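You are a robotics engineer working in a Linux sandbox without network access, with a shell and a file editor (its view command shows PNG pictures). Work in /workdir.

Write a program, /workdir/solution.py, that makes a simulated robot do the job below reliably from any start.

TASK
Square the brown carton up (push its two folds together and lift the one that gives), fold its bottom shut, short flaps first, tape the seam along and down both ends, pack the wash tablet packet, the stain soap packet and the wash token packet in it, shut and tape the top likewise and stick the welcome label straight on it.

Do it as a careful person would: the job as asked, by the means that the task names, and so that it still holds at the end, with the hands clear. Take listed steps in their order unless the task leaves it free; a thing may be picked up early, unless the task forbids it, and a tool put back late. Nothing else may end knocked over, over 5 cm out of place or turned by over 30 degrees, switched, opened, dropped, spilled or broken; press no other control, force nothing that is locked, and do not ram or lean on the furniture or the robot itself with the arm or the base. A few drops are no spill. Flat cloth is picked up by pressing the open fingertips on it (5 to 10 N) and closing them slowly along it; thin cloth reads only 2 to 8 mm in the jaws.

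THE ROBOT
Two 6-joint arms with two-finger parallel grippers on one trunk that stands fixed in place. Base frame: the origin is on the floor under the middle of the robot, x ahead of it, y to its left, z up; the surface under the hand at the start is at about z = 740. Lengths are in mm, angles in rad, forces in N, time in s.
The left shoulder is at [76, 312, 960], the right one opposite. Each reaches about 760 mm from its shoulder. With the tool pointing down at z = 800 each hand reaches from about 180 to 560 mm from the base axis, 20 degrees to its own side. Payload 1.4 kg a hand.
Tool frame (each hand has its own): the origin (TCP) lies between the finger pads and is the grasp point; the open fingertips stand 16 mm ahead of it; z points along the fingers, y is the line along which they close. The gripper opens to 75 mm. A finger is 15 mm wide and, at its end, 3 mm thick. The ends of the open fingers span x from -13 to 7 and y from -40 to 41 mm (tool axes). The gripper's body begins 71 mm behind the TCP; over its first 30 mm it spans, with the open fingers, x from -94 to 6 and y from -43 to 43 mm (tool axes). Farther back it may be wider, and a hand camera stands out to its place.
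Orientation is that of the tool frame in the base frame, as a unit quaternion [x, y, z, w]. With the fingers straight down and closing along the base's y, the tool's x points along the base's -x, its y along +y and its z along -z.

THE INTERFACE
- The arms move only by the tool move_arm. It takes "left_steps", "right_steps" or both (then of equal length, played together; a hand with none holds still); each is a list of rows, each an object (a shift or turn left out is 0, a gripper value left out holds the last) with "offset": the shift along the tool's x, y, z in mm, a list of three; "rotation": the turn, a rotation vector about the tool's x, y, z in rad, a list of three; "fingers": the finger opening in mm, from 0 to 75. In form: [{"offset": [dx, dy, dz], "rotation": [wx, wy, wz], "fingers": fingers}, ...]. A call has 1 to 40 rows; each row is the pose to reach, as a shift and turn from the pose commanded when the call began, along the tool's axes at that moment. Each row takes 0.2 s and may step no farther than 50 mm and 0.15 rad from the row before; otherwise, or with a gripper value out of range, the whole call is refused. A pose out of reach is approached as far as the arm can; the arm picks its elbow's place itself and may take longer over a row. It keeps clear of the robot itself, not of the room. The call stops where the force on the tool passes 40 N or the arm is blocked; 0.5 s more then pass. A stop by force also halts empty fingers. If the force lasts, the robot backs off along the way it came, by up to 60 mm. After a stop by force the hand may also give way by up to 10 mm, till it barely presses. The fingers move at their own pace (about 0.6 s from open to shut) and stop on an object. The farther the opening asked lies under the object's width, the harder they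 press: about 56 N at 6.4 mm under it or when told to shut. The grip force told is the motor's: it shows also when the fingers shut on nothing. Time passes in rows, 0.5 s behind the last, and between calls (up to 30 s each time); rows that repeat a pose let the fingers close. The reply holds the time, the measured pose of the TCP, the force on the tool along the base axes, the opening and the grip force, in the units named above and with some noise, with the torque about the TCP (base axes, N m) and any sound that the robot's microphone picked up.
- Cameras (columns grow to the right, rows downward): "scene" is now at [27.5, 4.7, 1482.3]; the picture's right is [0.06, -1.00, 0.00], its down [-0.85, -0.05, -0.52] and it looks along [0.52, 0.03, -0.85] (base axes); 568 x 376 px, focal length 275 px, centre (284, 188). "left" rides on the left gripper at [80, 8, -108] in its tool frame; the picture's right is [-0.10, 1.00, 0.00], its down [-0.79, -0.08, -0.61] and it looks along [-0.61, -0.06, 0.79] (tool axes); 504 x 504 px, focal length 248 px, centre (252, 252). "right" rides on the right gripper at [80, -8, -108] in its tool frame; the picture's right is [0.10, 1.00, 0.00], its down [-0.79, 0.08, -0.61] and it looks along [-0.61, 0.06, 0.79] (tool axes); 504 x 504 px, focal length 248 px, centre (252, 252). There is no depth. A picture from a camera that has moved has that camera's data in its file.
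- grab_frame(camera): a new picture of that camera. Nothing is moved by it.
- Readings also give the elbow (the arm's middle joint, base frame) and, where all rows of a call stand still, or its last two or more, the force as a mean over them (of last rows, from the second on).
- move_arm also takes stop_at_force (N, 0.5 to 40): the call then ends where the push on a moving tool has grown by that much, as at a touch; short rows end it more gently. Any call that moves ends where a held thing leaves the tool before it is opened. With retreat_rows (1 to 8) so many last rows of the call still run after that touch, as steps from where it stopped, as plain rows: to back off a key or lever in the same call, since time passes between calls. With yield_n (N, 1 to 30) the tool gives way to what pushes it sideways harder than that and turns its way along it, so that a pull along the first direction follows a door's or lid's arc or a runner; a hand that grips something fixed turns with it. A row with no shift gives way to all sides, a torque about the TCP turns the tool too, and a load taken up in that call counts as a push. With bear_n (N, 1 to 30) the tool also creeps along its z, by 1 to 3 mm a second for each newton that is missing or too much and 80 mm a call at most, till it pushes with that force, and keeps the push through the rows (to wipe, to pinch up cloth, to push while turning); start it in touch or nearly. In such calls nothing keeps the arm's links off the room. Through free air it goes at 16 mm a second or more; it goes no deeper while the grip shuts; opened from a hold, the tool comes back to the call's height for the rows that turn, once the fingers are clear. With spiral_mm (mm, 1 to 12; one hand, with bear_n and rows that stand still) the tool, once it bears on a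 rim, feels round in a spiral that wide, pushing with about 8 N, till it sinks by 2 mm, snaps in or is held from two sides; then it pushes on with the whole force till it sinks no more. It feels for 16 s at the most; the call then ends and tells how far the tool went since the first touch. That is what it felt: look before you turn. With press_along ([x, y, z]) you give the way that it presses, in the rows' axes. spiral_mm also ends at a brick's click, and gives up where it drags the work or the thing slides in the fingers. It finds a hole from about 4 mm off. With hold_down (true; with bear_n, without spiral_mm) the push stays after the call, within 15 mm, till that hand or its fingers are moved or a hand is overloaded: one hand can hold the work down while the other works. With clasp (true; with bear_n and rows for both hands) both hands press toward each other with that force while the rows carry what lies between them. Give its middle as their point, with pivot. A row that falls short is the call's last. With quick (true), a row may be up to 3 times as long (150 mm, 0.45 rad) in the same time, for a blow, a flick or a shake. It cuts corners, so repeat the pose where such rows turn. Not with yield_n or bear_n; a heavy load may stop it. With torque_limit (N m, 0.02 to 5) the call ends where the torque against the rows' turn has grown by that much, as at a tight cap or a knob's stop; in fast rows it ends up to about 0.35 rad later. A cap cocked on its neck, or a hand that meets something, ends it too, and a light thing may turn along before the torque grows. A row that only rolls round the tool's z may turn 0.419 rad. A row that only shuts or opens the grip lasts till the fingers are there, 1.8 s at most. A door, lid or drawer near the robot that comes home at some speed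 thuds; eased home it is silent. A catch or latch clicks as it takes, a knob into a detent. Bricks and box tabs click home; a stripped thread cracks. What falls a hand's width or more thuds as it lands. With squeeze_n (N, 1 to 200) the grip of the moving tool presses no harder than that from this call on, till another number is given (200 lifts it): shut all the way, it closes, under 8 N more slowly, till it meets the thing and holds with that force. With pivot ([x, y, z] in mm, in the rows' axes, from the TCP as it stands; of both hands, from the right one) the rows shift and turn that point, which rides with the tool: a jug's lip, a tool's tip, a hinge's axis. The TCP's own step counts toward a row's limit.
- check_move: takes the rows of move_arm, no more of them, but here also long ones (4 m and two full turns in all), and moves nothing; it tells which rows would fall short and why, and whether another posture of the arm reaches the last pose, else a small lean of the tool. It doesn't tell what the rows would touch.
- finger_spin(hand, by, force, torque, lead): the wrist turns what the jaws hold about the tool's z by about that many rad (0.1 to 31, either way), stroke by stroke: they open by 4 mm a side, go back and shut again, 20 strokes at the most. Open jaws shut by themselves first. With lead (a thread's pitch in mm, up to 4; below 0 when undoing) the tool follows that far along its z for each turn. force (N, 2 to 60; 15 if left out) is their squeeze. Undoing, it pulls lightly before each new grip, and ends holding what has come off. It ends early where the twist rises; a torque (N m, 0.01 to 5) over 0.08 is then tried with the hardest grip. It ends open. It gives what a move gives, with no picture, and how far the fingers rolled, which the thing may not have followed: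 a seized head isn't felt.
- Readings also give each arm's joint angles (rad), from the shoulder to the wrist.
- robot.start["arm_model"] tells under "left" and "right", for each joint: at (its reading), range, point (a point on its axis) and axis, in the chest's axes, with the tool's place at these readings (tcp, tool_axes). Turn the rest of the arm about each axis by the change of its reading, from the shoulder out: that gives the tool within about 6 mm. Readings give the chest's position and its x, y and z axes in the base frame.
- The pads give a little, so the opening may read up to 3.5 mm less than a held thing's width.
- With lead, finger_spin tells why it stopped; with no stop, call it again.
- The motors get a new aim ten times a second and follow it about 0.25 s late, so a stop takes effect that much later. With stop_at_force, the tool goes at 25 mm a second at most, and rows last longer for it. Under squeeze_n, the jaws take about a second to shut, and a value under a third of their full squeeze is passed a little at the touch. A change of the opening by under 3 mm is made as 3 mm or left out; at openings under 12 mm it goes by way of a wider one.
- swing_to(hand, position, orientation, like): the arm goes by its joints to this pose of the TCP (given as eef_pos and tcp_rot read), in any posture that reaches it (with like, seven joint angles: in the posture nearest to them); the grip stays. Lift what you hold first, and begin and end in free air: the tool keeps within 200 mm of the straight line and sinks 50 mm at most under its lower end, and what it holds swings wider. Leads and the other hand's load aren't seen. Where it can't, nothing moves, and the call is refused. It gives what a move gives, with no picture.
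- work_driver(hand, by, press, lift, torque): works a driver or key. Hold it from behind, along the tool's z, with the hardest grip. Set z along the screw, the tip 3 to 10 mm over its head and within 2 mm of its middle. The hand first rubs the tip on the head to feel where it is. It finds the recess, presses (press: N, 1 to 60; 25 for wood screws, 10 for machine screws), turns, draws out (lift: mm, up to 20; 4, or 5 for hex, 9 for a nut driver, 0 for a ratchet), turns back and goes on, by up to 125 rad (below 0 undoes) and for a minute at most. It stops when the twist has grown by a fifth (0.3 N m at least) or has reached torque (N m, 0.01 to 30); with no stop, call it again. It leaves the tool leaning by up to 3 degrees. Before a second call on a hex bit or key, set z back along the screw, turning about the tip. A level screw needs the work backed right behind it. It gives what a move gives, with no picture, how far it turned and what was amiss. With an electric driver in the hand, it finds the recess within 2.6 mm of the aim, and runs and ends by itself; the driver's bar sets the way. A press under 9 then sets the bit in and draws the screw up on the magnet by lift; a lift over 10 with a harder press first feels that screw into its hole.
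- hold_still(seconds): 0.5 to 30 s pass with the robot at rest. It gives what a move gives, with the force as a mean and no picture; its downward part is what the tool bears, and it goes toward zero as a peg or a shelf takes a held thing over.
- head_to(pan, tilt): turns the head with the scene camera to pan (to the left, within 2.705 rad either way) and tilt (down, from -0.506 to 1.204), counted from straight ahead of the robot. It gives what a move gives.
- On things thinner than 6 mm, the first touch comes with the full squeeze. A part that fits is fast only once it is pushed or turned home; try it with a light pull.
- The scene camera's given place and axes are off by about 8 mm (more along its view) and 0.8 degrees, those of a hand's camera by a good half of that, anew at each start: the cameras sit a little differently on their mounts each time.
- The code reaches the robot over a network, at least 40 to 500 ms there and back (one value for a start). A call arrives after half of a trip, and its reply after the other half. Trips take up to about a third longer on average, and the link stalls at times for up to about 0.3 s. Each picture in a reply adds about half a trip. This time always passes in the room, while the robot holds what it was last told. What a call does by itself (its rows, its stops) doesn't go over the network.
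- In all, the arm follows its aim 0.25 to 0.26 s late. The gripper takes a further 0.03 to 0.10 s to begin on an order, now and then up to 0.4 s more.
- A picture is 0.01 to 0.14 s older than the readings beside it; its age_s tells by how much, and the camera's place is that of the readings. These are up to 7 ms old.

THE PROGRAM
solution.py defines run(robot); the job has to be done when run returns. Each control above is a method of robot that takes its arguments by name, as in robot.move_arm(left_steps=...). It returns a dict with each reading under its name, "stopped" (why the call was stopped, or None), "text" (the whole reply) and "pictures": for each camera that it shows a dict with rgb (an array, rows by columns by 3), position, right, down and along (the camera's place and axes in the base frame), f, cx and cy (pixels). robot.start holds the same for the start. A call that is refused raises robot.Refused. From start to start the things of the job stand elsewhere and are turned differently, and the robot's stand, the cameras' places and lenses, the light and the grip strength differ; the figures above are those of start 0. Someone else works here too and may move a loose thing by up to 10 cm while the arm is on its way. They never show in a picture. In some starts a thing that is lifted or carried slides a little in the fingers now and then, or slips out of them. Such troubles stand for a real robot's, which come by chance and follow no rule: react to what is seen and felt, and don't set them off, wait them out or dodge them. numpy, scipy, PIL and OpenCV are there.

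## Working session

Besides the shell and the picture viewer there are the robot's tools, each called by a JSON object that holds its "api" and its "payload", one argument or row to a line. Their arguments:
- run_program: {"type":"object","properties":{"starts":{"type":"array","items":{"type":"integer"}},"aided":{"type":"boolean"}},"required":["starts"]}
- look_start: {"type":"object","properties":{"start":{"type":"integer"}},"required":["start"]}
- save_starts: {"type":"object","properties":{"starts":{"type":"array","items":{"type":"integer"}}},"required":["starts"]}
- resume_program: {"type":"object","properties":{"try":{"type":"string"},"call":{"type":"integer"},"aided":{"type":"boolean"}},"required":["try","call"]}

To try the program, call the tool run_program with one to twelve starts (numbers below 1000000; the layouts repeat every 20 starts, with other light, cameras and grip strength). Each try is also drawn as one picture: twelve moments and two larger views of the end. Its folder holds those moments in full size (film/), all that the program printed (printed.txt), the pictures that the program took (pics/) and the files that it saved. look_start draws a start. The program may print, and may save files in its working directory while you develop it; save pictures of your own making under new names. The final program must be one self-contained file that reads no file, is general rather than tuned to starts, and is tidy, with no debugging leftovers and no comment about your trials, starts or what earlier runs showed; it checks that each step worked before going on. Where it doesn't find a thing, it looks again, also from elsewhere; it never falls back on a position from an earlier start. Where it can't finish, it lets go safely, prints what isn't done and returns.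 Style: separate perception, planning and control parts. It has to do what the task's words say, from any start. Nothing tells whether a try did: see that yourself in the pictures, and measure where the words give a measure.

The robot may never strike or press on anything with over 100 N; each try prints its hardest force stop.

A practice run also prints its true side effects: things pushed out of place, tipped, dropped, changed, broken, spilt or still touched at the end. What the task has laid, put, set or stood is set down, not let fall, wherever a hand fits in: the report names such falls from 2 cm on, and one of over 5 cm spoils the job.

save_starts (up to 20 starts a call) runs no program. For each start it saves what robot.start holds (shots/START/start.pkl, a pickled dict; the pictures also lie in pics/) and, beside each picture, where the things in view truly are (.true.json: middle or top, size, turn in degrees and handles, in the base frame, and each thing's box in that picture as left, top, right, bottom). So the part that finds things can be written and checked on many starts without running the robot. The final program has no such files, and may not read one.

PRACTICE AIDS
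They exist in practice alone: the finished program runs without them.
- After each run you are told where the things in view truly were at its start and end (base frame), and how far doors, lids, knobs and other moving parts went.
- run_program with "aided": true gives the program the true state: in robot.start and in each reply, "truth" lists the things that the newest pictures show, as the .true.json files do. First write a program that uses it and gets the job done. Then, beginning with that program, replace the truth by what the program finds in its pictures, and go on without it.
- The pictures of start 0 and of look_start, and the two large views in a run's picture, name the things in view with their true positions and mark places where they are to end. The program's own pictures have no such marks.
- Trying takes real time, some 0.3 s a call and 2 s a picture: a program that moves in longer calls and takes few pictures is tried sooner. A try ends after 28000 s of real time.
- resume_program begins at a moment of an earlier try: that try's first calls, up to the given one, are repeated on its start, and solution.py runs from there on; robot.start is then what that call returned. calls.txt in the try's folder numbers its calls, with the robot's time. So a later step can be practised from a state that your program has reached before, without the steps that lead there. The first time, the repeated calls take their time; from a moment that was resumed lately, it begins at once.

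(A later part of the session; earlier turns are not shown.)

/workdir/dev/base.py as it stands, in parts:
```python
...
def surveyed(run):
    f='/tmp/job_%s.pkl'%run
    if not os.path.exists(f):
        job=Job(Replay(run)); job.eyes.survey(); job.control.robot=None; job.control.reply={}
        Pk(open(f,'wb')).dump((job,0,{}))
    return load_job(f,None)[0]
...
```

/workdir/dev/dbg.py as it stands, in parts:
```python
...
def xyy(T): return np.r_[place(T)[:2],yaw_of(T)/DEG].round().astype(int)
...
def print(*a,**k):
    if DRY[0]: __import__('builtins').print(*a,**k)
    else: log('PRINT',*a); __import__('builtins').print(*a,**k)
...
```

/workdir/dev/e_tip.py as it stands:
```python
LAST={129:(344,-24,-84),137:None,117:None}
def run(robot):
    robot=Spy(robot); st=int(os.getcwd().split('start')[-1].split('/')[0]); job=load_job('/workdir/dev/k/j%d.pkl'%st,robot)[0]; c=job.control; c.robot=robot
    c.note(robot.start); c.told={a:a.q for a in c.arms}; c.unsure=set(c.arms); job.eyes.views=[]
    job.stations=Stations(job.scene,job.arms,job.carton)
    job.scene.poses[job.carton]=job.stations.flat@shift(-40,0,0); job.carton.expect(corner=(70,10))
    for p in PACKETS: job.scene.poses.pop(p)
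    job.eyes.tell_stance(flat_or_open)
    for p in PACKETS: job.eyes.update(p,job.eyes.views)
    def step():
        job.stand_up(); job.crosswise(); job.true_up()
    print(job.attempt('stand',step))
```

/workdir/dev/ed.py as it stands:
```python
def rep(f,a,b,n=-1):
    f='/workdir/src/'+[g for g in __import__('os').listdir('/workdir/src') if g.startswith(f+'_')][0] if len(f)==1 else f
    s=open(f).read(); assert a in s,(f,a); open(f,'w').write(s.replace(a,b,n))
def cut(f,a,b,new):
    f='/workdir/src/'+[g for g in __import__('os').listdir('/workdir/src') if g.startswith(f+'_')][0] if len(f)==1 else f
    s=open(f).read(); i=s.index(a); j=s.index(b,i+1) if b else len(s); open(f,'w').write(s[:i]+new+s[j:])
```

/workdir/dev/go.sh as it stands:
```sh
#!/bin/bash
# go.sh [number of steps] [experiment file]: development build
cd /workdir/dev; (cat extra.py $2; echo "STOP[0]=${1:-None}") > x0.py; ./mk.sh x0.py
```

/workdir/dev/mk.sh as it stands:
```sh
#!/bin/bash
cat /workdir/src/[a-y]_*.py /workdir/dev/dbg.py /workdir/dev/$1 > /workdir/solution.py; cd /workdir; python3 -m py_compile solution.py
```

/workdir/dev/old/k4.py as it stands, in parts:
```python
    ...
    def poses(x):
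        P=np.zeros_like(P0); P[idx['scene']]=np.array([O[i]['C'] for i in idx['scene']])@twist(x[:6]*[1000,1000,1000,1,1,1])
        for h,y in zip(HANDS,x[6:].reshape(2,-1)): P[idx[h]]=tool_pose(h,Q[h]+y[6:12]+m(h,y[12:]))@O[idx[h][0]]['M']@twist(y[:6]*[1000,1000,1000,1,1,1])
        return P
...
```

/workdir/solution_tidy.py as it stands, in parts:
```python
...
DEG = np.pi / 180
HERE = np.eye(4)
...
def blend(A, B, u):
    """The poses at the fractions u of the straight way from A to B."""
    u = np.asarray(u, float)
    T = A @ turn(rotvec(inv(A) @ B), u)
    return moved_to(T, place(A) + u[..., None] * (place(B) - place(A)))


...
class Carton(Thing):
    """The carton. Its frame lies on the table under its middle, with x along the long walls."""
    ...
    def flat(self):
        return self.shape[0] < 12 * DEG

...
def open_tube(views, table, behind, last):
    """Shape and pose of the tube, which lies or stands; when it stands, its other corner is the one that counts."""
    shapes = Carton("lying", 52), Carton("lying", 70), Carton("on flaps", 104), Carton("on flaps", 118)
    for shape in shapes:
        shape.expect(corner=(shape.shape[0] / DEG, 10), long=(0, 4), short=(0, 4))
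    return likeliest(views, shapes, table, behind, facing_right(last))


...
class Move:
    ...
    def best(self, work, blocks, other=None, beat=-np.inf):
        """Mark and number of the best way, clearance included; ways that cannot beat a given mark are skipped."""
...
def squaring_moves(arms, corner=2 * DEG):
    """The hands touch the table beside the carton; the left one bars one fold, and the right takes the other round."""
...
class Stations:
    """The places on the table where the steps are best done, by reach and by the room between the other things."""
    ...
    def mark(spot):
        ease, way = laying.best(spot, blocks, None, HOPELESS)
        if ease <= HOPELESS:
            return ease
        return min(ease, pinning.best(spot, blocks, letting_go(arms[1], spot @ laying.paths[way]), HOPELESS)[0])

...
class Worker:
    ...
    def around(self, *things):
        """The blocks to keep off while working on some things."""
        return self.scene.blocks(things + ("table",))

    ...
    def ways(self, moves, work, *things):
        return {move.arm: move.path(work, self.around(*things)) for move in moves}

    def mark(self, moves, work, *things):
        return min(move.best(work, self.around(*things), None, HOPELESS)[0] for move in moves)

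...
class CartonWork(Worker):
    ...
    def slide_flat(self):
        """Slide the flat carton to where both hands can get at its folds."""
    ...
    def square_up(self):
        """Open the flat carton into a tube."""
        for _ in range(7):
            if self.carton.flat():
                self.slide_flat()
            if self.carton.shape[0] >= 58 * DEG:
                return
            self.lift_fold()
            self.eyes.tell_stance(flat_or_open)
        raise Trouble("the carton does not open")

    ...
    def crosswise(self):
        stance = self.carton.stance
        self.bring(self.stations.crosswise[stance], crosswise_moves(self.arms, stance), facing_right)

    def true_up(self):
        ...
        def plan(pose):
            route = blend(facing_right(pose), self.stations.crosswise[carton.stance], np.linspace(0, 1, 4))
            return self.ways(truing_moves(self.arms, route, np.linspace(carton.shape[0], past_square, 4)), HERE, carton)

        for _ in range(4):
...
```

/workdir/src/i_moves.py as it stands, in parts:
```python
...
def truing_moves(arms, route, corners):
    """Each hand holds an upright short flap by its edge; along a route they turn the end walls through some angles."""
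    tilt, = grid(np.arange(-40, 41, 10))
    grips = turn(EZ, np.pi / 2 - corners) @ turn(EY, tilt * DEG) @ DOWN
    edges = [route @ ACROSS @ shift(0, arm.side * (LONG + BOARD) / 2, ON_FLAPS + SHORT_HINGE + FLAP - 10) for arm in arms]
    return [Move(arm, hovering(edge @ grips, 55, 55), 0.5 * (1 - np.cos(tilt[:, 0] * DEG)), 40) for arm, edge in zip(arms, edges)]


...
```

```bash
cd /workdir/dev; python3 - <<'E'
from ed import *
rep('s','''        """Open the flat carton into a tube."""
        for _ in range(7):
            if self.carton.flat():
                self.slide_flat()
            if self.carton.shape[0] >= 58 * DEG:
                return
''','''        """Open the flat carton into a tube. Where the hands find no room to open it further, the rest is left to `true_up`."""
        carton = self.carton
        for _ in range(7):
            if carton.flat():
                self.slide_flat()
            cramped = self.mark(squaring_moves(self.arms, carton.shape[0]), self.scene.poses[carton], carton) < -1
            if carton.shape[0] >= (40 if cramped else 58) * DEG:
                return
''')
rep('g','''    shapes = Carton("lying", 52), Carton("lying", 70), Carton("on flaps", 104), Carton("on flaps", 118)
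''','''    shapes = [Carton("lying", corner) for corner in (52, 70)] + [Carton("on flaps", corner) for corner in (104, 118, 132)]
''')
E
grep -n "HOPELESS =" ../src/*.py; ./go.sh None e_tip.py
```

```text
../src/h_planning.py:6:HOPELESS = -1.8        # moves are marked from 1 (easy) down; at this mark one is not tried
```

{"api": "resume_program", "payload": {
  "try": "136_start129",
  "call": 131,
  "aided": true
}}

```text
start 129: the program ran to its end; ended at 306 s after 66 calls; force stops 0; side effects: none; picture: runs/145_start129/film.png
truly, at the start (base frame, mm): brown carton middle [343.0, 38.0, 742.0], turned -77.0 degrees; wash tablet packet middle [454.0, 390.0, 758.0], turned 51.0 degrees; brown carton inside top [299.0, 29.0, 818.0], turned -77.0 degrees; stain soap packet middle [581.0, 218.0, 755.0], turned -74.0 degrees; wash token packet middle [429.0, 257.0, 755.0], turned 173.0 degrees; welcome label middle [575.0, -240.0, 815.0], turned -100.0 degrees; brown carton back bottom flap middle [289.0, -127.0, 751.0], turned to 0.0 degrees (shut 90.0, open 0.0); brown carton front bottom flap middle [256.0, 19.0, 742.0], turned to 0.0 degrees (shut 90.0, open 0.0); brown carton back wall middle [376.0, -108.0, 751.0], turned to 178.0 degrees (shut 90.0, open 0.0); brown carton left bottom flap middle [252.0, 54.0, 748.0], turned to 0.0 degrees (shut 90.0, open 0.0); brown carton left wall middle [335.0, 73.0, 748.0], turned to 2.0 degrees (shut 90.0, open 0.0); brown carton left top flap middle [418.0, 91.0, 748.0], turned to 0.0 degrees (shut 90.0, open 0.0); brown carton back top flap middle [462.0, -88.0, 751.0], turned to 0.0 degrees (shut 90.0, open 0.0); brown carton front top flap middle [429.0, 58.0, 742.0], turned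 to 0.0 degrees (shut 90.0, open 0.0); label feeder middle [601.0, -245.0, 777.0], turned -100.0 degrees
truly, at the end (base frame, mm): brown carton middle [306.0, 134.0, 866.0], turned -90.0 degrees; wash tablet packet middle [454.0, 390.0, 758.0], turned 51.0 degrees; brown carton inside top [383.0, 134.0, 911.0], turned -90.0 degrees; stain soap packet middle [530.0, 258.0, 755.0], turned -72.0 degrees; wash token packet middle [316.0, 356.0, 755.0], turned 174.0 degrees; welcome label middle [575.0, -240.0, 815.0], turned -100.0 degrees; brown carton left bottom flap middle [367.0, 197.0, 951.0], turned to 0.1 degrees (shut 90.0, open 0.0); brown carton front bottom flap middle [307.0, 134.0, 955.0], turned to 1.1 degrees (shut 90.0, open 0.0); brown carton left wall middle [367.0, 197.0, 866.0], turned to 49.5 degrees (shut 90.0, open 0.0); brown carton left top flap middle [367.0, 197.0, 782.0], turned to -0.6 degrees (shut 90.0, open 0.0); brown carton right bottom flap middle [364.0, -26.0, 951.0], turned to -0.1 degrees (shut 90.0, open 0.0); brown carton front top flap middle [307.0, 134.0, 778.0], turned to 1.5 degrees (shut 90.0, open 0.0); brown carton back bottom flap middle [423.0, 37.0, 955.0], turned to 1.3 degrees (shut 90.0, open 0.0); brown carton right wall middle [364.0, -26.0, 866.0], turned to 49.5 degrees (shut 90.0, open 0.0); brown carton back wall middle [424.0, 37.0, 866.0], turned to 130.5 degrees (shut 90.0, open 0.0); red tape gun middle [454.0, -474.0, 769.0], turned -15.0 degrees
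truly, parts that move: brown carton back bottom flap turns from 90 (shut) to 0 (open) degrees: 0 at the start, -1.8 to 1.3 on the way, 1.3 at the end; brown carton front bottom flap turns from 90 (shut) to 0 (open) degrees: 0 at the start, 0 to 1.1 on the way, 1.1 at the end; brown carton back wall turns from 90 (shut) to 0 (open) degrees: 178 at the start, 123.6 to 178 on the way, 130.5 at the end; brown carton left bottom flap turns from 90 (shut) to 0 (open) degrees: 0 at the start, 0 to 0.1 on the way, 0.1 at the end; brown carton left wall turns from 90 (shut) to 0 (open) degrees: 2 at the start, 2 to 56.4 on the way, 49.5 at the end; brown carton left top flap turns from 90 (shut) to 0 (open) degrees: 0 at the start, -0.6 to 0.7 on the way, -0.6 at the end; brown carton back top flap turns from 90 (shut) to 0 (open) degrees: 0 at the start, 0 to 0.1 on the way, 0.1 at the end; brown carton front top flap turns from 90 (shut) to 0 (open) degrees: 0 at the start, 0 to 2.9 on the way, 1.5 at the end
Trouble (stand): the right hand has no posture for the step.
Trouble (stand): the right hand has no posture for the step.
Trouble (stand): the right hand has no posture for the step.
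Trouble (stand): the right hand has no posture for the step.
Trouble (stand): the right hand has no posture for the step.
Trouble (stand): the right hand has no posture for the step.
Trouble (stand): the right hand has no posture for the step.
False
```

```bash
cd /workdir/runs; cat $(ls -dt *_start129 | head -1)/log.txt | cut -c1-150 | grep -v "^   #" | head -70
```

```text
STANCE lying [56.  0. -0. -0. -0.] [472 -16 -73] (array([468.5, -13.4, 806.1]), np.float64(-0.0))
SEE #3 wash tablet packet 1.91 [459 390  51] err [ 4.8  0.5 -0.1]
SEE #3 stain soap packet 2.00 [534 258 109] err [ 4.1 -0.1  0.7]
SEE #3 wash token packet 2.00 [323 358 174] err [ 6.8  1.6 -0.3]
STEP tip_up
      box [469 -13 -72] z806 tilt0 up90 W56 
SEE #8 carton 1.87 [473 -13 -73] [56  0  0  0  0] err [ 4.1 -0.  -0.6] z806 W56 
      box [469 -13 -73] z805 tilt0 up90 W55 
      box [498  -2 -74] z838 tilt19 up109 W54 BB=-2 FT=3
      box [364  86 -90] z868 tilt1 up179 W46 FT=2
      box [365  85 -90] z866 tilt0 up180 W50 
      box [365  86 -90] z866 tilt0 up180 W50 
STANCE on flaps [130.   6.  -2.  -0.  -2.] [371  82 -91] (array([365.2,  85.4, 866.3]), np.float64(-1.0))
STEP true_up
RAISE the right hand has no posture for the step path:1169 < ways:2206 < plan:2578 < approach:2288 < true_up:2585 < step:3284 < attempt:2991 < run:328
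PRINT Trouble (stand): the right hand has no posture for the step.
STEP recover
SEE #27 carton 1.85 [371  82 -91] [130   6  -3   0  -2] err [ 5.3 -3.  -0.5] z866 W50 
STANCE on flaps [130.   6.  -2.  -0.  -2.] [370  83 -91] (array([365.2,  85.4, 866.3]), np.float64(-1.0))
STEP true_up
RAISE the right hand has no posture for the step path:1169 < ways:2206 < plan:2578 < approach:2288 < true_up:2585 < step:3284 < attempt:2991 < run:328
PRINT Trouble (stand): the right hand has no posture for the step.
STEP recover
SEE #34 carton 1.86 [370  82 -91] [130   6  -3   0  -2] err [ 5.2 -3.  -0.5] z866 W50 
STANCE on flaps [130.   6.  -2.  -0.  -2.] [370  82 -91] (array([365.2,  85.4, 866.3]), np.float64(-1.0))
STEP true_up
RAISE the right hand has no posture for the step path:1169 < ways:2206 < plan:2578 < approach:2288 < true_up:2585 < step:3284 < attempt:2991 < run:328
PRINT Trouble (stand): the right hand has no posture for the step.
STEP recover
SEE #41 carton 1.85 [370  82 -91] [130   6  -2   0  -2] err [ 5.3 -3.  -0.5] z866 W50 
STANCE on flaps [130.   6.  -2.  -0.  -2.] [370  82 -91] (array([365.2,  85.4, 866.3]), np.float64(-1.0))
STEP true_up
RAISE the right hand has no posture for the step path:1169 < ways:2206 < plan:2578 < approach:2288 < true_up:2585 < step:3284 < attempt:2991 < run:328
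PRINT Trouble (stand): the right hand has no posture for the step.
STEP recover
SEE #48 carton 1.85 [370  83 -91] [130   6  -3   0  -2] err [ 5.2 -2.9 -0.5] z866 W50 
STANCE on flaps [130.   6.  -2.  -0.  -2.] [370  82 -91] (array([365.2,  85.4, 866.3]), np.float64(-1.0))
STEP true_up
RAISE the right hand has no posture for the step path:1169 < ways:2206 < plan:2578 < approach:2288 < true_up:2585 < step:3284 < attempt:2991 < run:328
PRINT Trouble (stand): the right hand has no posture for the step.
STEP recover
SEE #55 carton 1.86 [370  82 -91] [130   6  -3   0  -2] err [ 5.2 -3.  -0.5] z866 W50 
STANCE on flaps [130.   6.  -2.  -0.  -2.] [370  82 -91] (array([365.2,  85.4, 866.3]), np.float64(-1.0))
STEP true_up
RAISE the right hand has no posture for the step path:1169 < ways:2206 < plan:2578 < approach:2288 < true_up:2585 < step:3284 < attempt:2991 < run:328
PRINT Trouble (stand): the right hand has no posture for the step.
STEP recover
SEE #62 carton 1.85 [370  82 -91] [130   6  -3   0  -2] err [ 5.2 -3.  -0.5] z866 W50 
STANCE on flaps [130.   6.  -2.  -0.  -2.] [370  82 -91] (array([365.2,  85.4, 866.3]), np.float64(-1.0))
STEP true_up
RAISE the right hand has no posture for the step path:1169 < ways:2206 < plan:2578 < approach:2288 < true_up:2585 < step:3284 < attempt:2991 < run:328
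PRINT Trouble (stand): the right hand has no posture for the step.
PRINT False
```

```bash
cd /workdir/dev; sed -n '/^def flap_carrying_move/,/^def long_flap_moves/p' ../src/i_moves.py; grep -n "def truing_moves" -B22 -A22 ../src/i_moves.py | head -5; cat > t_true.py <<'E'
from base import *
for run in ('136_start129','136_start137','123_start117','136_start132'):
    job=surveyed(run); job.stations=Stations(job.scene,job.arms,job.carton); st=job.stations.crosswise['on flaps']
    for p in PACKETS: job.scene.poses.pop(p)
    print('R',run,xyy(st))
    for c in (105,115,120,125,130,135,140):
        job.carton.stance='on flaps'; job.carton.shape[0]=c*DEG; job.scene.poses[job.carton]=st
        mv=truing_moves(job.arms,blend(st,st,np.linspace(0,1,4)),np.linspace(c*DEG,80*DEG,4))
        print('R  ',c,[('%.2f'%m.best(HERE,job.around(job.carton))[0],int(m.best(HERE,job.around(job.carton))[1])) for m in mv])
E
python3 t_true.py | grep ^R
```

```text
def flap_carrying_move(arm, carton, route):
    """Hold an upright long flap by its edge and take the carton along a route."""
    side, x, tilt, roll = flat_grid([-1, 1], [0, -30, 30], np.arange(-50, 51, 10), [0, 180])
    flap_tops = shift(x, side * (SHORT + BOARD) / 2, LONG_HINGE + FLAP - 10)
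    grips = flap_tops @ turn(EY, tilt * DEG) @ DOWN @ turn(EZ, roll * DEG)
    paths = hovering(route @ carton.middle() @ grips[:, None], 55, 55)
    return Move(arm, paths, 0.5 * (1 - np.cos(tilt * DEG)) + np.abs(x) / 300, 40)


def long_flap_moves(arm):
173-        order = np.r_[0, 0, np.arange(len(u)), -1, -1]
174-        self.axes = shift(0, 0, np.r_[45, np.zeros(len(u) + 2), 45]) @ axes[order]
175-        self.apart, self.spins = half + np.r_[36, 26, 0 * u, 26, 36], spin * u[order]
176-        self.swept = np.concatenate([carry_balls(T, b) for T, b in zip(axes, balls)])
177-
R 136_start129 [350  75 -90]
R   105 [('0.93', 1), ('0.88', 0)]
R   115 [('0.93', 1), ('0.45', 0)]
R   120 [('0.93', 1), ('0.13', 0)]
R   125 [('0.93', 1), ('-3.17', 1)]
R   130 [('0.93', 1), ('-3.35', 2)]
R   135 [('0.93', 1), ('-3.41', 3)]
R   140 [('0.93', 1), ('-3.46', 3)]
R 136_start137 [374 -30 -90]
R   105 [('0.93', 1), ('0.93', 1)]
R   115 [('0.93', 1), ('0.88', 0)]
R   120 [('0.93', 1), ('0.88', 0)]
R   125 [('0.93', 1), ('0.74', 0)]
R   130 [('0.93', 1), ('0.46', 0)]
R   135 [('0.93', 1), ('0.17', 0)]
R   140 [('0.93', 1), ('-3.12', 1)]
R 123_start117 [374 -30 -90]
R   105 [('0.93', 1), ('0.93', 1)]
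R   115 [('0.93', 1), ('0.88', 0)]
R   120 [('0.93', 1), ('0.88', 0)]
R   125 [('0.93', 1), ('0.75', 0)]
R   130 [('0.93', 1), ('0.47', 0)]
R   135 [('0.93', 1), ('0.18', 0)]
R   140 [('0.93', 1), ('-3.10', 1)]
R 136_start132 [314   0 -90]
R   105 [('0.93', 1), ('0.88', 0)]
R   115 [('0.93', 1), ('0.68', 0)]
R   120 [('0.93', 1), ('0.42', 0)]
R   125 [('0.93', 1), ('0.15', 0)]
R   130 [('0.93', 1), ('-3.07', 1)]
R   135 [('0.93', 1), ('-3.20', 2)]
R   140 [('0.93', 1), ('-3.26', 3)]
```

```bash
cd /workdir/dev; grep -n "def truing_moves" -A22 ../src/i_moves.py; grep -n "def crosswise_moves" -A14 ../src/i_moves.py; grep -n "def joint_margin" -B3 -A12 ../src/b_arm.py
```

```text
195:def truing_moves(arms, route, corners):
196-    """Each hand holds an upright short flap by its edge; along a route they turn the end walls through some angles."""
197-    tilt, = grid(np.arange(-40, 41, 10))
198-    grips = turn(EZ, np.pi / 2 - corners) @ turn(EY, tilt * DEG) @ DOWN
199-    edges = [route @ ACROSS @ shift(0, arm.side * (LONG + BOARD) / 2, ON_FLAPS + SHORT_HINGE + FLAP - 10) for arm in arms]
200-    return [Move(arm, hovering(edge @ grips, 55, 55), 0.5 * (1 - np.cos(tilt[:, 0] * DEG)), 40) for arm, edge in zip(arms, edges)]
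201-
202-
203-def short_flap_moves(arms):
204-    """One open finger of each hand pushes a short flap in and down; then the jaws can press it against its wall."""
205-    inset, z = np.array([[-55, 75], [-50, 56], [-22, 54], [0, 46], [13, 26], [18, 0], [18, -28]]).T
206-    pitch, = grid([0, 6])
207-    return [Move(arm, reaching(arm, -42 + pitch / 2, LONG / 2 - inset, SHORT_HINGE + z, 0, pitch), pitch[:, 0] / 20, 60).within(ACROSS)
208-            for arm in arms]
209-
210-
211-def flap_carrying_move(arm, carton, route):
212-    """Hold an upright long flap by its edge and take the carton along a route."""
213-    side, x, tilt, roll = flat_grid([-1, 1], [0, -30, 30], np.arange(-50, 51, 10), [0, 180])
214-    flap_tops = shift(x, side * (SHORT + BOARD) / 2, LONG_HINGE + FLAP - 10)
215-    grips = flap_tops @ turn(EY, tilt * DEG) @ DOWN @ turn(EZ, roll * DEG)
216-    paths = hovering(route @ carton.middle() @ grips[:, None], 55, 55)
217-    return Move(arm, paths, 0.5 * (1 - np.cos(tilt * DEG)) + np.abs(x) / 300, 40)
329:def crosswise_moves(arms, stance):
330-    """All that is done while the seam runs from left to right."""
331-    return short_flap_moves(arms) + [packing_move(arms[0], packet) for packet in PACKETS if stance == "on bottom"]
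332-
333-
334-def closing_moves(arms):
335-    return taping_moves(arms) + long_flap_moves(arms[0]) + long_flap_moves(arms[1])
336-
337-
13-NOTHING = np.zeros((0, 4))
14-
15-
16:def joint_margin(q):
17-    """How far (rad) a posture is from the joints' stops, a stretched elbow, and a hand folded to the arm."""
18-    return np.min([np.minimum(q - JOINT_LOW, JOINT_HIGH - q).min(-1), (q[..., 2] - FOREARM_BEND - 0.25) / 2,
19-                   3.7 - q[..., 2] - q[..., 3]], 0)
20-
21-
22-def within_limits(q, margin=0.02):
23-    q = np.clip(q, JOINT_LOW + margin, JOINT_HIGH - margin)
24-    q[..., 2] = np.maximum(q[..., 2], FOREARM_BEND + 0.15 + 3 * margin)
25-    return q
26-
27-
28-def finger_balls(opening):
```

```bash
cd /workdir/dev; python3 - <<'E'
from ed import *
rep('s','''            return self.ways(truing_moves(self.arms, route, np.linspace(carton.shape[0], past_square, 4)), HERE, carton)
''','''            first = min(carton.shape[0], 115 * DEG)     # the wrists turn no farther; the jaws do the rest as they shut
            return self.ways(truing_moves(self.arms, route, np.linspace(first, past_square, 4)), HERE, carton)
''')
E
sed -i 's/        job.stand_up(); job.crosswise(); job.true_up()/        job.fold_bottom()/' e_tip.py; ./go.sh None e_tip.py
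```

```text
(no output)
```

{"api": "resume_program", "payload": {
  "try": "136_start129",
  "call": 131,
  "aided": true
}}

```text
start 129: the program ran to its end; ended at 493 s after 197 calls; force stops 0; side effects: none; picture: runs/146_start129/film.png
truly, at the start (base frame, mm): brown carton middle [343.0, 38.0, 742.0], turned -77.0 degrees; wash tablet packet middle [454.0, 390.0, 758.0], turned 51.0 degrees; brown carton inside top [299.0, 29.0, 818.0], turned -77.0 degrees; stain soap packet middle [581.0, 218.0, 755.0], turned -74.0 degrees; wash token packet middle [429.0, 257.0, 755.0], turned 173.0 degrees; welcome label middle [575.0, -240.0, 815.0], turned -100.0 degrees; brown carton back bottom flap middle [289.0, -127.0, 751.0], turned to 0.0 degrees (shut 90.0, open 0.0); brown carton front bottom flap middle [256.0, 19.0, 742.0], turned to 0.0 degrees (shut 90.0, open 0.0); brown carton back wall middle [376.0, -108.0, 751.0], turned to 178.0 degrees (shut 90.0, open 0.0); brown carton left bottom flap middle [252.0, 54.0, 748.0], turned to 0.0 degrees (shut 90.0, open 0.0); brown carton left wall middle [335.0, 73.0, 748.0], turned to 2.0 degrees (shut 90.0, open 0.0); brown carton left top flap middle [418.0, 91.0, 748.0], turned to 0.0 degrees (shut 90.0, open 0.0); brown carton back top flap middle [462.0, -88.0, 751.0], turned to 0.0 degrees (shut 90.0, open 0.0); brown carton front top flap middle [429.0, 58.0, 742.0], turned to 0.0 degrees (shut 90.0, open 0.0); label feeder middle [601.0, -245.0, 777.0], turned -100.0 degrees
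truly, at the end (base frame, mm): brown carton middle [363.0, -12.0, 866.0], turned -18.0 degrees; wash tablet packet middle [454.0, 390.0, 758.0], turned 51.0 degrees; brown carton inside top [386.0, 61.0, 911.0], turned -18.0 degrees; stain soap packet middle [530.0, 258.0, 755.0], turned -72.0 degrees; wash token packet middle [316.0, 356.0, 755.0], turned 174.0 degrees; welcome label middle [575.0, -240.0, 815.0], turned -100.0 degrees; brown carton back bottom flap middle [407.0, 106.0, 943.0], turned to 46.5 degrees (shut 90.0, open 0.0); brown carton left bottom flap middle [319.0, 81.0, 911.0], turned to 93.6 degrees (shut 90.0, open 0.0); brown carton left wall middle [283.0, 94.0, 866.0], turned to 87.4 degrees (shut 90.0, open 0.0); brown carton back wall middle [416.0, 132.0, 866.0], turned to 92.6 degrees (shut 90.0, open 0.0); brown carton front bottom flap middle [371.0, 14.0, 943.0], turned to 46.7 degrees (shut 90.0, open 0.0); brown carton left top flap middle [283.0, 94.0, 782.0], turned to -0.3 degrees (shut 90.0, open 0.0); brown carton back top flap middle [416.0, 131.0, 778.0], turned to 2.1 degrees (shut 90.0, open 0.0); brown carton right bottom flap middle [460.0, 39.0, 913.0], turned to 90.7 degrees (shut 90.0, open 0.0); red tape gun middle [454.0, -474.0, 769.0], turned -15.0 degrees; brown carton front top flap middle [363.0, -12.0, 778.0], turned to 0.5 degrees (shut 90.0, open 0.0)
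truly, parts that move: brown carton back bottom flap turns from 90 (shut) to 0 (open) degrees: 0 at the start, -1.8 to 90.3 on the way, 46.5 at the end; brown carton front bottom flap turns from 90 (shut) to 0 (open) degrees: 0 at the start, -1.5 to 90.4 on the way, 46.7 at the end; brown carton back wall turns from 90 (shut) to 0 (open) degrees: 178 at the start, 81.5 to 178 on the way, 92.6 at the end; brown carton left bottom flap turns from 90 (shut) to 0 (open) degrees: 0 at the start, -0.7 to 166.3 on the way, 93.6 at the end; brown carton left wall turns from 90 (shut) to 0 (open) degrees: 2 at the start, 2 to 98.5 on the way, 87.4 at the end; brown carton left top flap turns from 90 (shut) to 0 (open) degrees: 0 at the start, -0.3 to 0.7 on the way, -0.3 at the end; brown carton back top flap turns from 90 (shut) to 0 (open) degrees: 0 at the start, -1.7 to 3.3 on the way, 2.1 at the end; brown carton front top flap turns from 90 (shut) to 0 (open) degrees: 0 at the start, -2.3 to 3.7 on the way, 0.5 at the end
Trouble (stand): a long flap has not stayed bent.
True
```

```bash
cd /workdir/runs; cat $(ls -dt *_start129 | head -1)/log.txt | cut -c1-130 | grep -v "^   #" | sed -n 5,50p
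```

```text
STEP tip_up
      box [469 -13 -72] z806 tilt0 up90 W56 
SEE #8 carton 1.86 [473 -13 -73] [56  0  0  0  0] err [ 4.   0.9 -0.5] z806 W56 
      box [469 -13 -73] z806 tilt0 up90 W56 
      box [498   0 -73] z839 tilt19 up109 W54 BB=-2 FT=3
      box [354  85 -89] z866 tilt0 up180 W50 
      box [354  86 -89] z866 tilt0 up180 W50 
STANCE on flaps [129.   6.  -2.  -0.  -2.] [359  83 -89] (array([353.7,  85.5, 866.3]), np.float64(-1.0))
STEP true_up
      box [354  85 -89] z866 tilt0 up180 W50 
SEE #31 carton 1.83 [356  86 -89] [130   4   0  -1   1] err [ 2.6  0.8 -0.2] z866 W50 
      box [358  79 -86] z872 tilt3 up177 W62 LB=2 RB=-2
      box [351  76 -85] z871 tilt2 up178 W96 
      box [351  75 -86] z871 tilt2 up178 W97 
      box [351  76 -86] z872 tilt3 up177 W97 LB=2
      box [349  75 -82] z866 tilt0 up180 W82 
SEE #44 carton 1.75 [353  72 -82] [98  5 -1 -1  0] err [ 4.5 -3.3 -0.8] z866 W82 
SEE #49 carton 1.62 [354  80 -83] [98  6 -4 -2  3] err [ 5.2  5.  -1. ] z866 W82 
      box [349  78 -81] z866 tilt0 up180 W81 
      box [347  81 -88] z867 tilt0 up180 W96 
      box [347  80 -88] z867 tilt0 up180 W96 
      box [345  82 -90] z867 tilt0 up180 W98 
      box [346  82 -84] z866 tilt0 up180 W82 
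      box [346  83 -84] z866 tilt0 up180 W82 
SEE #62 carton 1.76 [352  80 -84] [97  5 -1 -2  0] err [ 5.2 -2.3 -0.6] z866 W82 
      box [346  82 -84] z866 tilt0 up180 W82 
SEE #67 carton 1.64 [353  82 -84] [98  5  1 -1 -3] err [ 6.3 -0.2 -0.1] z866 W82 
      box [347  82 -84] z866 tilt0 up180 W82 
      box [344  82 -83] z867 tilt0 up180 W82 
      box [343  75 -87] z867 tilt0 up180 W95 
      box [343  75 -87] z866 tilt0 up180 W95 
      box [343  75 -83] z866 tilt0 up180 W82 
SEE #81 carton 1.79 [348  73 -84] [97  5  1 -1 -1] err [ 5.  -2.5 -0.4] z866 W82 
SEE #86 carton 1.65 [349  75 -83] [98  6  1 -1 -3] err [ 5.8 -0.6  0. ] z866 W82 
      box [339  76 -81] z867 tilt0 up180 W82 
      box [341  72 -86] z867 tilt0 up180 W92 
      box [341  75 -87] z867 tilt0 up180 W95 
      box [340  76 -83] z866 tilt0 up180 W81 
SEE #98 carton 1.77 [345  74 -83] [98  5  1 -1 -1] err [ 4.5 -2.4 -0.6] z866 W81 
CK true_up 99
STEP fold_short_flaps
SEE #104 carton 1.65 [342  75 -83] [99  3  1  1 -1] err [ 1.6 -1.2 -0.6] z866 W81 
      box [340  80 -82] z866 tilt0 up180 W88 LB=112 RB=108
      box [341  78 -82] z866 tilt0 up180 W88 LB=126 RB=122
      box [341  78 -82] z866 tilt0 up180 W88 LB=140 RB=134
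   HALT stopped in row 5 (right hand): the held thing left the tool; the commanded pose is now the measured one gap 60
```

```bash
cd /workdir/runs; cat $(ls -dt *_start129 | head -1)/log.txt | cut -c1-130 | grep -v "^   #" | sed -n '51,$p' | grep -v "      box" ; cd ../dev; sed -i 's/for c in (105,115,120,125,130,135,140):/for c in (80,75,70,65):/; s/np.linspace(c\*DEG,80\*DEG,4)/np.linspace(100*DEG,c*DEG,4)/; s/job.carton.shape\[0\]=c\*DEG/job.carton.shape[0]=100*DEG/' t_true.py; python3 t_true.py | grep ^R
```

```text
   HALT stopped in row 1 (left hand): the held thing left the tool; the commanded pose is now the measured one gap 64
SEE #121 carton 1.81 [345  77 -82] [ 92   1 104  -3 105] err [ 4.1 -1.9 -0.8] z866 W87 LB=105 RB=105
CK fold_short_flaps 122
STEP turn_by_flap 
SEE #125 carton 1.85 [346  80 -82] [ 92   0 105  -3 106] err [ 5.   1.9 -0.9] z866 W87 LB=105 RB=105
SEE #137 carton 1.84 [387  60 -19] [ 92  -1 104  -3 102] err [ 2.2 -1.6 -0.1] z866 W87 LB=101 RB=101
CK turn_by_flap 138
STEP fold_long_flap left
SEE #143 carton 1.83 [390  63 -20] [ 91  -1 105  -4 104] err [ 5.6  1.6 -0.7] z866 W87 LB=101 RB=101
SEE #164 carton 1.77 [390  58 -17] [ 92  47 105  -6 100] err [ 4.8  2.8 -0.4] z866 W87 BB=47 FT=2 LB=94 RB=91
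CK fold_long_flap 165
STEP fold_long_flap right
SEE #171 carton 1.75 [388  56 -18] [ 92  45 105  -2  98] err [ 3.1  0.1 -0.9] z866 W87 BB=47 FT=2 LB=94 RB=91
SEE #191 carton 1.72 [392  59 -20] [ 90  45 105  47  97] err [ 2.5 -1.  -1.9] z866 W87 BB=46 BT=2 FB=47 LB=94 RB=91
RAISE a long flap has not stayed bent fold_long_flap:2670 < fold_shut:2612 < fold_bottom:2476 < step:3285 < attempt:2992 < run:328
PRINT Trouble (stand): a long flap has not stayed bent.
STEP recover
SEE #196 carton 1.84 [392  58 -18] [ 92  47 105  40  95] err [ 2.3 -1.6 -0.2] z866 W87 BB=46 BT=2 FB=47 LB=94 RB=91
PRINT True
R 136_start129 [350  75 -90]
R   80 [('0.93', 1), ('0.88', 0)]
R   75 [('0.93', 1), ('0.88', 0)]
R   70 [('0.93', 1), ('0.88', 0)]
R   65 [('0.88', 0), ('0.88', 0)]
R 136_start137 [374 -30 -90]
R   80 [('0.93', 1), ('0.93', 1)]
R   75 [('0.93', 1), ('0.93', 1)]
R   70 [('0.88', 0), ('0.93', 1)]
R   65 [('0.88', 0), ('0.93', 1)]
R 123_start117 [374 -30 -90]
R   80 [('0.93', 1), ('0.93', 1)]
R   75 [('0.93', 1), ('0.93', 1)]
R   70 [('0.88', 0), ('0.93', 1)]
R   65 [('0.88', 0), ('0.93', 1)]
R 136_start132 [314   0 -90]
R   80 [('0.93', 1), ('0.93', 1)]
R   75 [('0.93', 1), ('0.93', 1)]
R   70 [('0.93', 1), ('0.93', 1)]
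R   65 [('0.88', 0), ('0.93', 1)]
```

```bash
cd /workdir; ls; wc -l src/*.py; grep -n "def true_up" -A70 src/s_carton.py
```

```text
__pycache__
dev
pics
runs
shots
solution.py
solution_116.py
solution_121.py
solution_122.py
solution_136.py
solution_tidy.py
src
src_bak_1200
start0
   147 src/a_geometry.py
   133 src/b_arm.py
   164 src/c_things.py
   189 src/d_outlines.py
    73 src/e_calibration.py
   245 src/f_finders.py
    86 src/g_checks.py
   255 src/h_planning.py
   337 src/i_moves.py
   135 src/j_stations.py
   196 src/m_control.py
    85 src/n_stroke.py
   135 src/p_eyes.py
   135 src/r_job.py
   372 src/s_carton.py
    68 src/t_packets.py
   101 src/u_tape.py
   111 src/v_label.py
    81 src/w_run.py
  3048 total
257:    def true_up(self):
258-        """Make the standing tube square, so that its short flaps fit between the long walls."""
259-        carton, control = self.carton, self.control
260-
261-        def plan(pose):
262-            route = blend(facing_right(pose), self.stations.crosswise[carton.stance], np.linspace(0, 1, 4))
263-            first = min(carton.shape[0], 115 * DEG)     # the wrists turn no farther; the jaws do the rest as they shut
264-            return self.ways(truing_moves(self.arms, route, np.linspace(first, past_square, 4)), HERE, carton)
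265-
266-        for _ in range(4):
267-            skew = np.pi / 2 - carton.shape[0]
268-            if abs(skew) < 5.5 * DEG:
269-                return
270-            past_square = np.pi / 2 + np.clip(skew, -10 * DEG, 10 * DEG)
271-            paths = self.approach(carton, plan, 50)
272-            control.follow(part(paths, 1), 12)
273-            control.settle(part(paths, 1))
274-            control.grip(self.arms, 0, squeeze_n=200)
275-            control.follow(part(paths, np.s_[2:-1]), 10, 0.08)
276-            control.settle(part(paths, -2), 2.5)
277-            control.grip(self.arms, 50)
278-            control.follow(part(paths, -1))
279-            self.scene.poses[carton] = nearest_like(self.stations.crosswise[carton.stance], self.scene.poses[carton])
280-            carton.expect(corner=(90, 8))
281-            self.eyes.locate(carton)
282-
283-    def lengthwise(self):
284-        self.bring(self.stations.lengthwise[self.carton.stance], closing_moves(self.arms), facing_ahead)
285-
286-    def fold_shut(self):
287-        """Fold the upper flaps in, the short ones first; each of them only if it still stands."""
288-        carton = self.carton
289-        if carton.shape[[2, 4]].min() < 45 * DEG:
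290-            self.crosswise()
291-            if carton.stance == "on flaps":
292-                self.true_up()
293-            self.fold_short_flaps()
294-        for arm in self.arms:
295-            self.lengthwise()
296-            if carton.shape[self.long_flap(arm)] < BENT:
297-                self.fold_long_flap(arm)
298-
299-    def long_flap(self, arm):
300-        """The number in the carton's shape of the long flap on a hand's side."""
301-        return 1 if arm.side * self.scene.poses[self.carton][0, 0] > 0 else 3
302-
303-    def fold_short_flaps(self):
304-        """Fold both short flaps in and pinch them to their walls, so that they spring back no higher than level."""
305-        carton, control = self.carton, self.control
306-        paths = self.approach_carton(short_flap_moves(self.arms), facing_right, 60)
307-        left_way = facing_right(self.scene.poses[carton])[:3, 0] * -1
308-
309-        def deep(inset, up=0.0):
310-            return {arm: shift(arm.side * (18 - inset) * left_way + up * EZ) @ path[-1] for arm, path in paths.items()}
311-
312-        control.follow(part(paths, 1), 10)
313-        control.settle(part(paths, 1), 3)
314-        control.follow(part(paths, np.s_[2:]), 6)
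315-        control.follow(deep(10, -6), 2, fingers=dict.fromkeys(self.arms, (60, 40)), squeeze_n=15)
316-        control.follow(deep(3, -10), 2, fingers=dict.fromkeys(self.arms, (40, 30)))
317-        for opening in (18, 11, 32):
318-            control.grip(self.arms, opening)
319-        control.follow(deep(15), 4, fingers=dict.fromkeys(self.arms, (32, 55)), squeeze_n=200)
320-        control.follow(deep(15, 70), 8)
321-        control.follow(deep(15, 125), 15)
322-        carton.expect(corner=(89, 3), long=(0, 4), short=(90, 12))
323-        self.eyes.locate(carton)
324-        if not short_flaps_in(self.eyes.views[0], facing_right(self.scene.poses[carton]) @ carton.middle()):
325-            carton.expect(short=(0, 20))
326-            raise Trouble("a short flap has not stayed down")
327-
```

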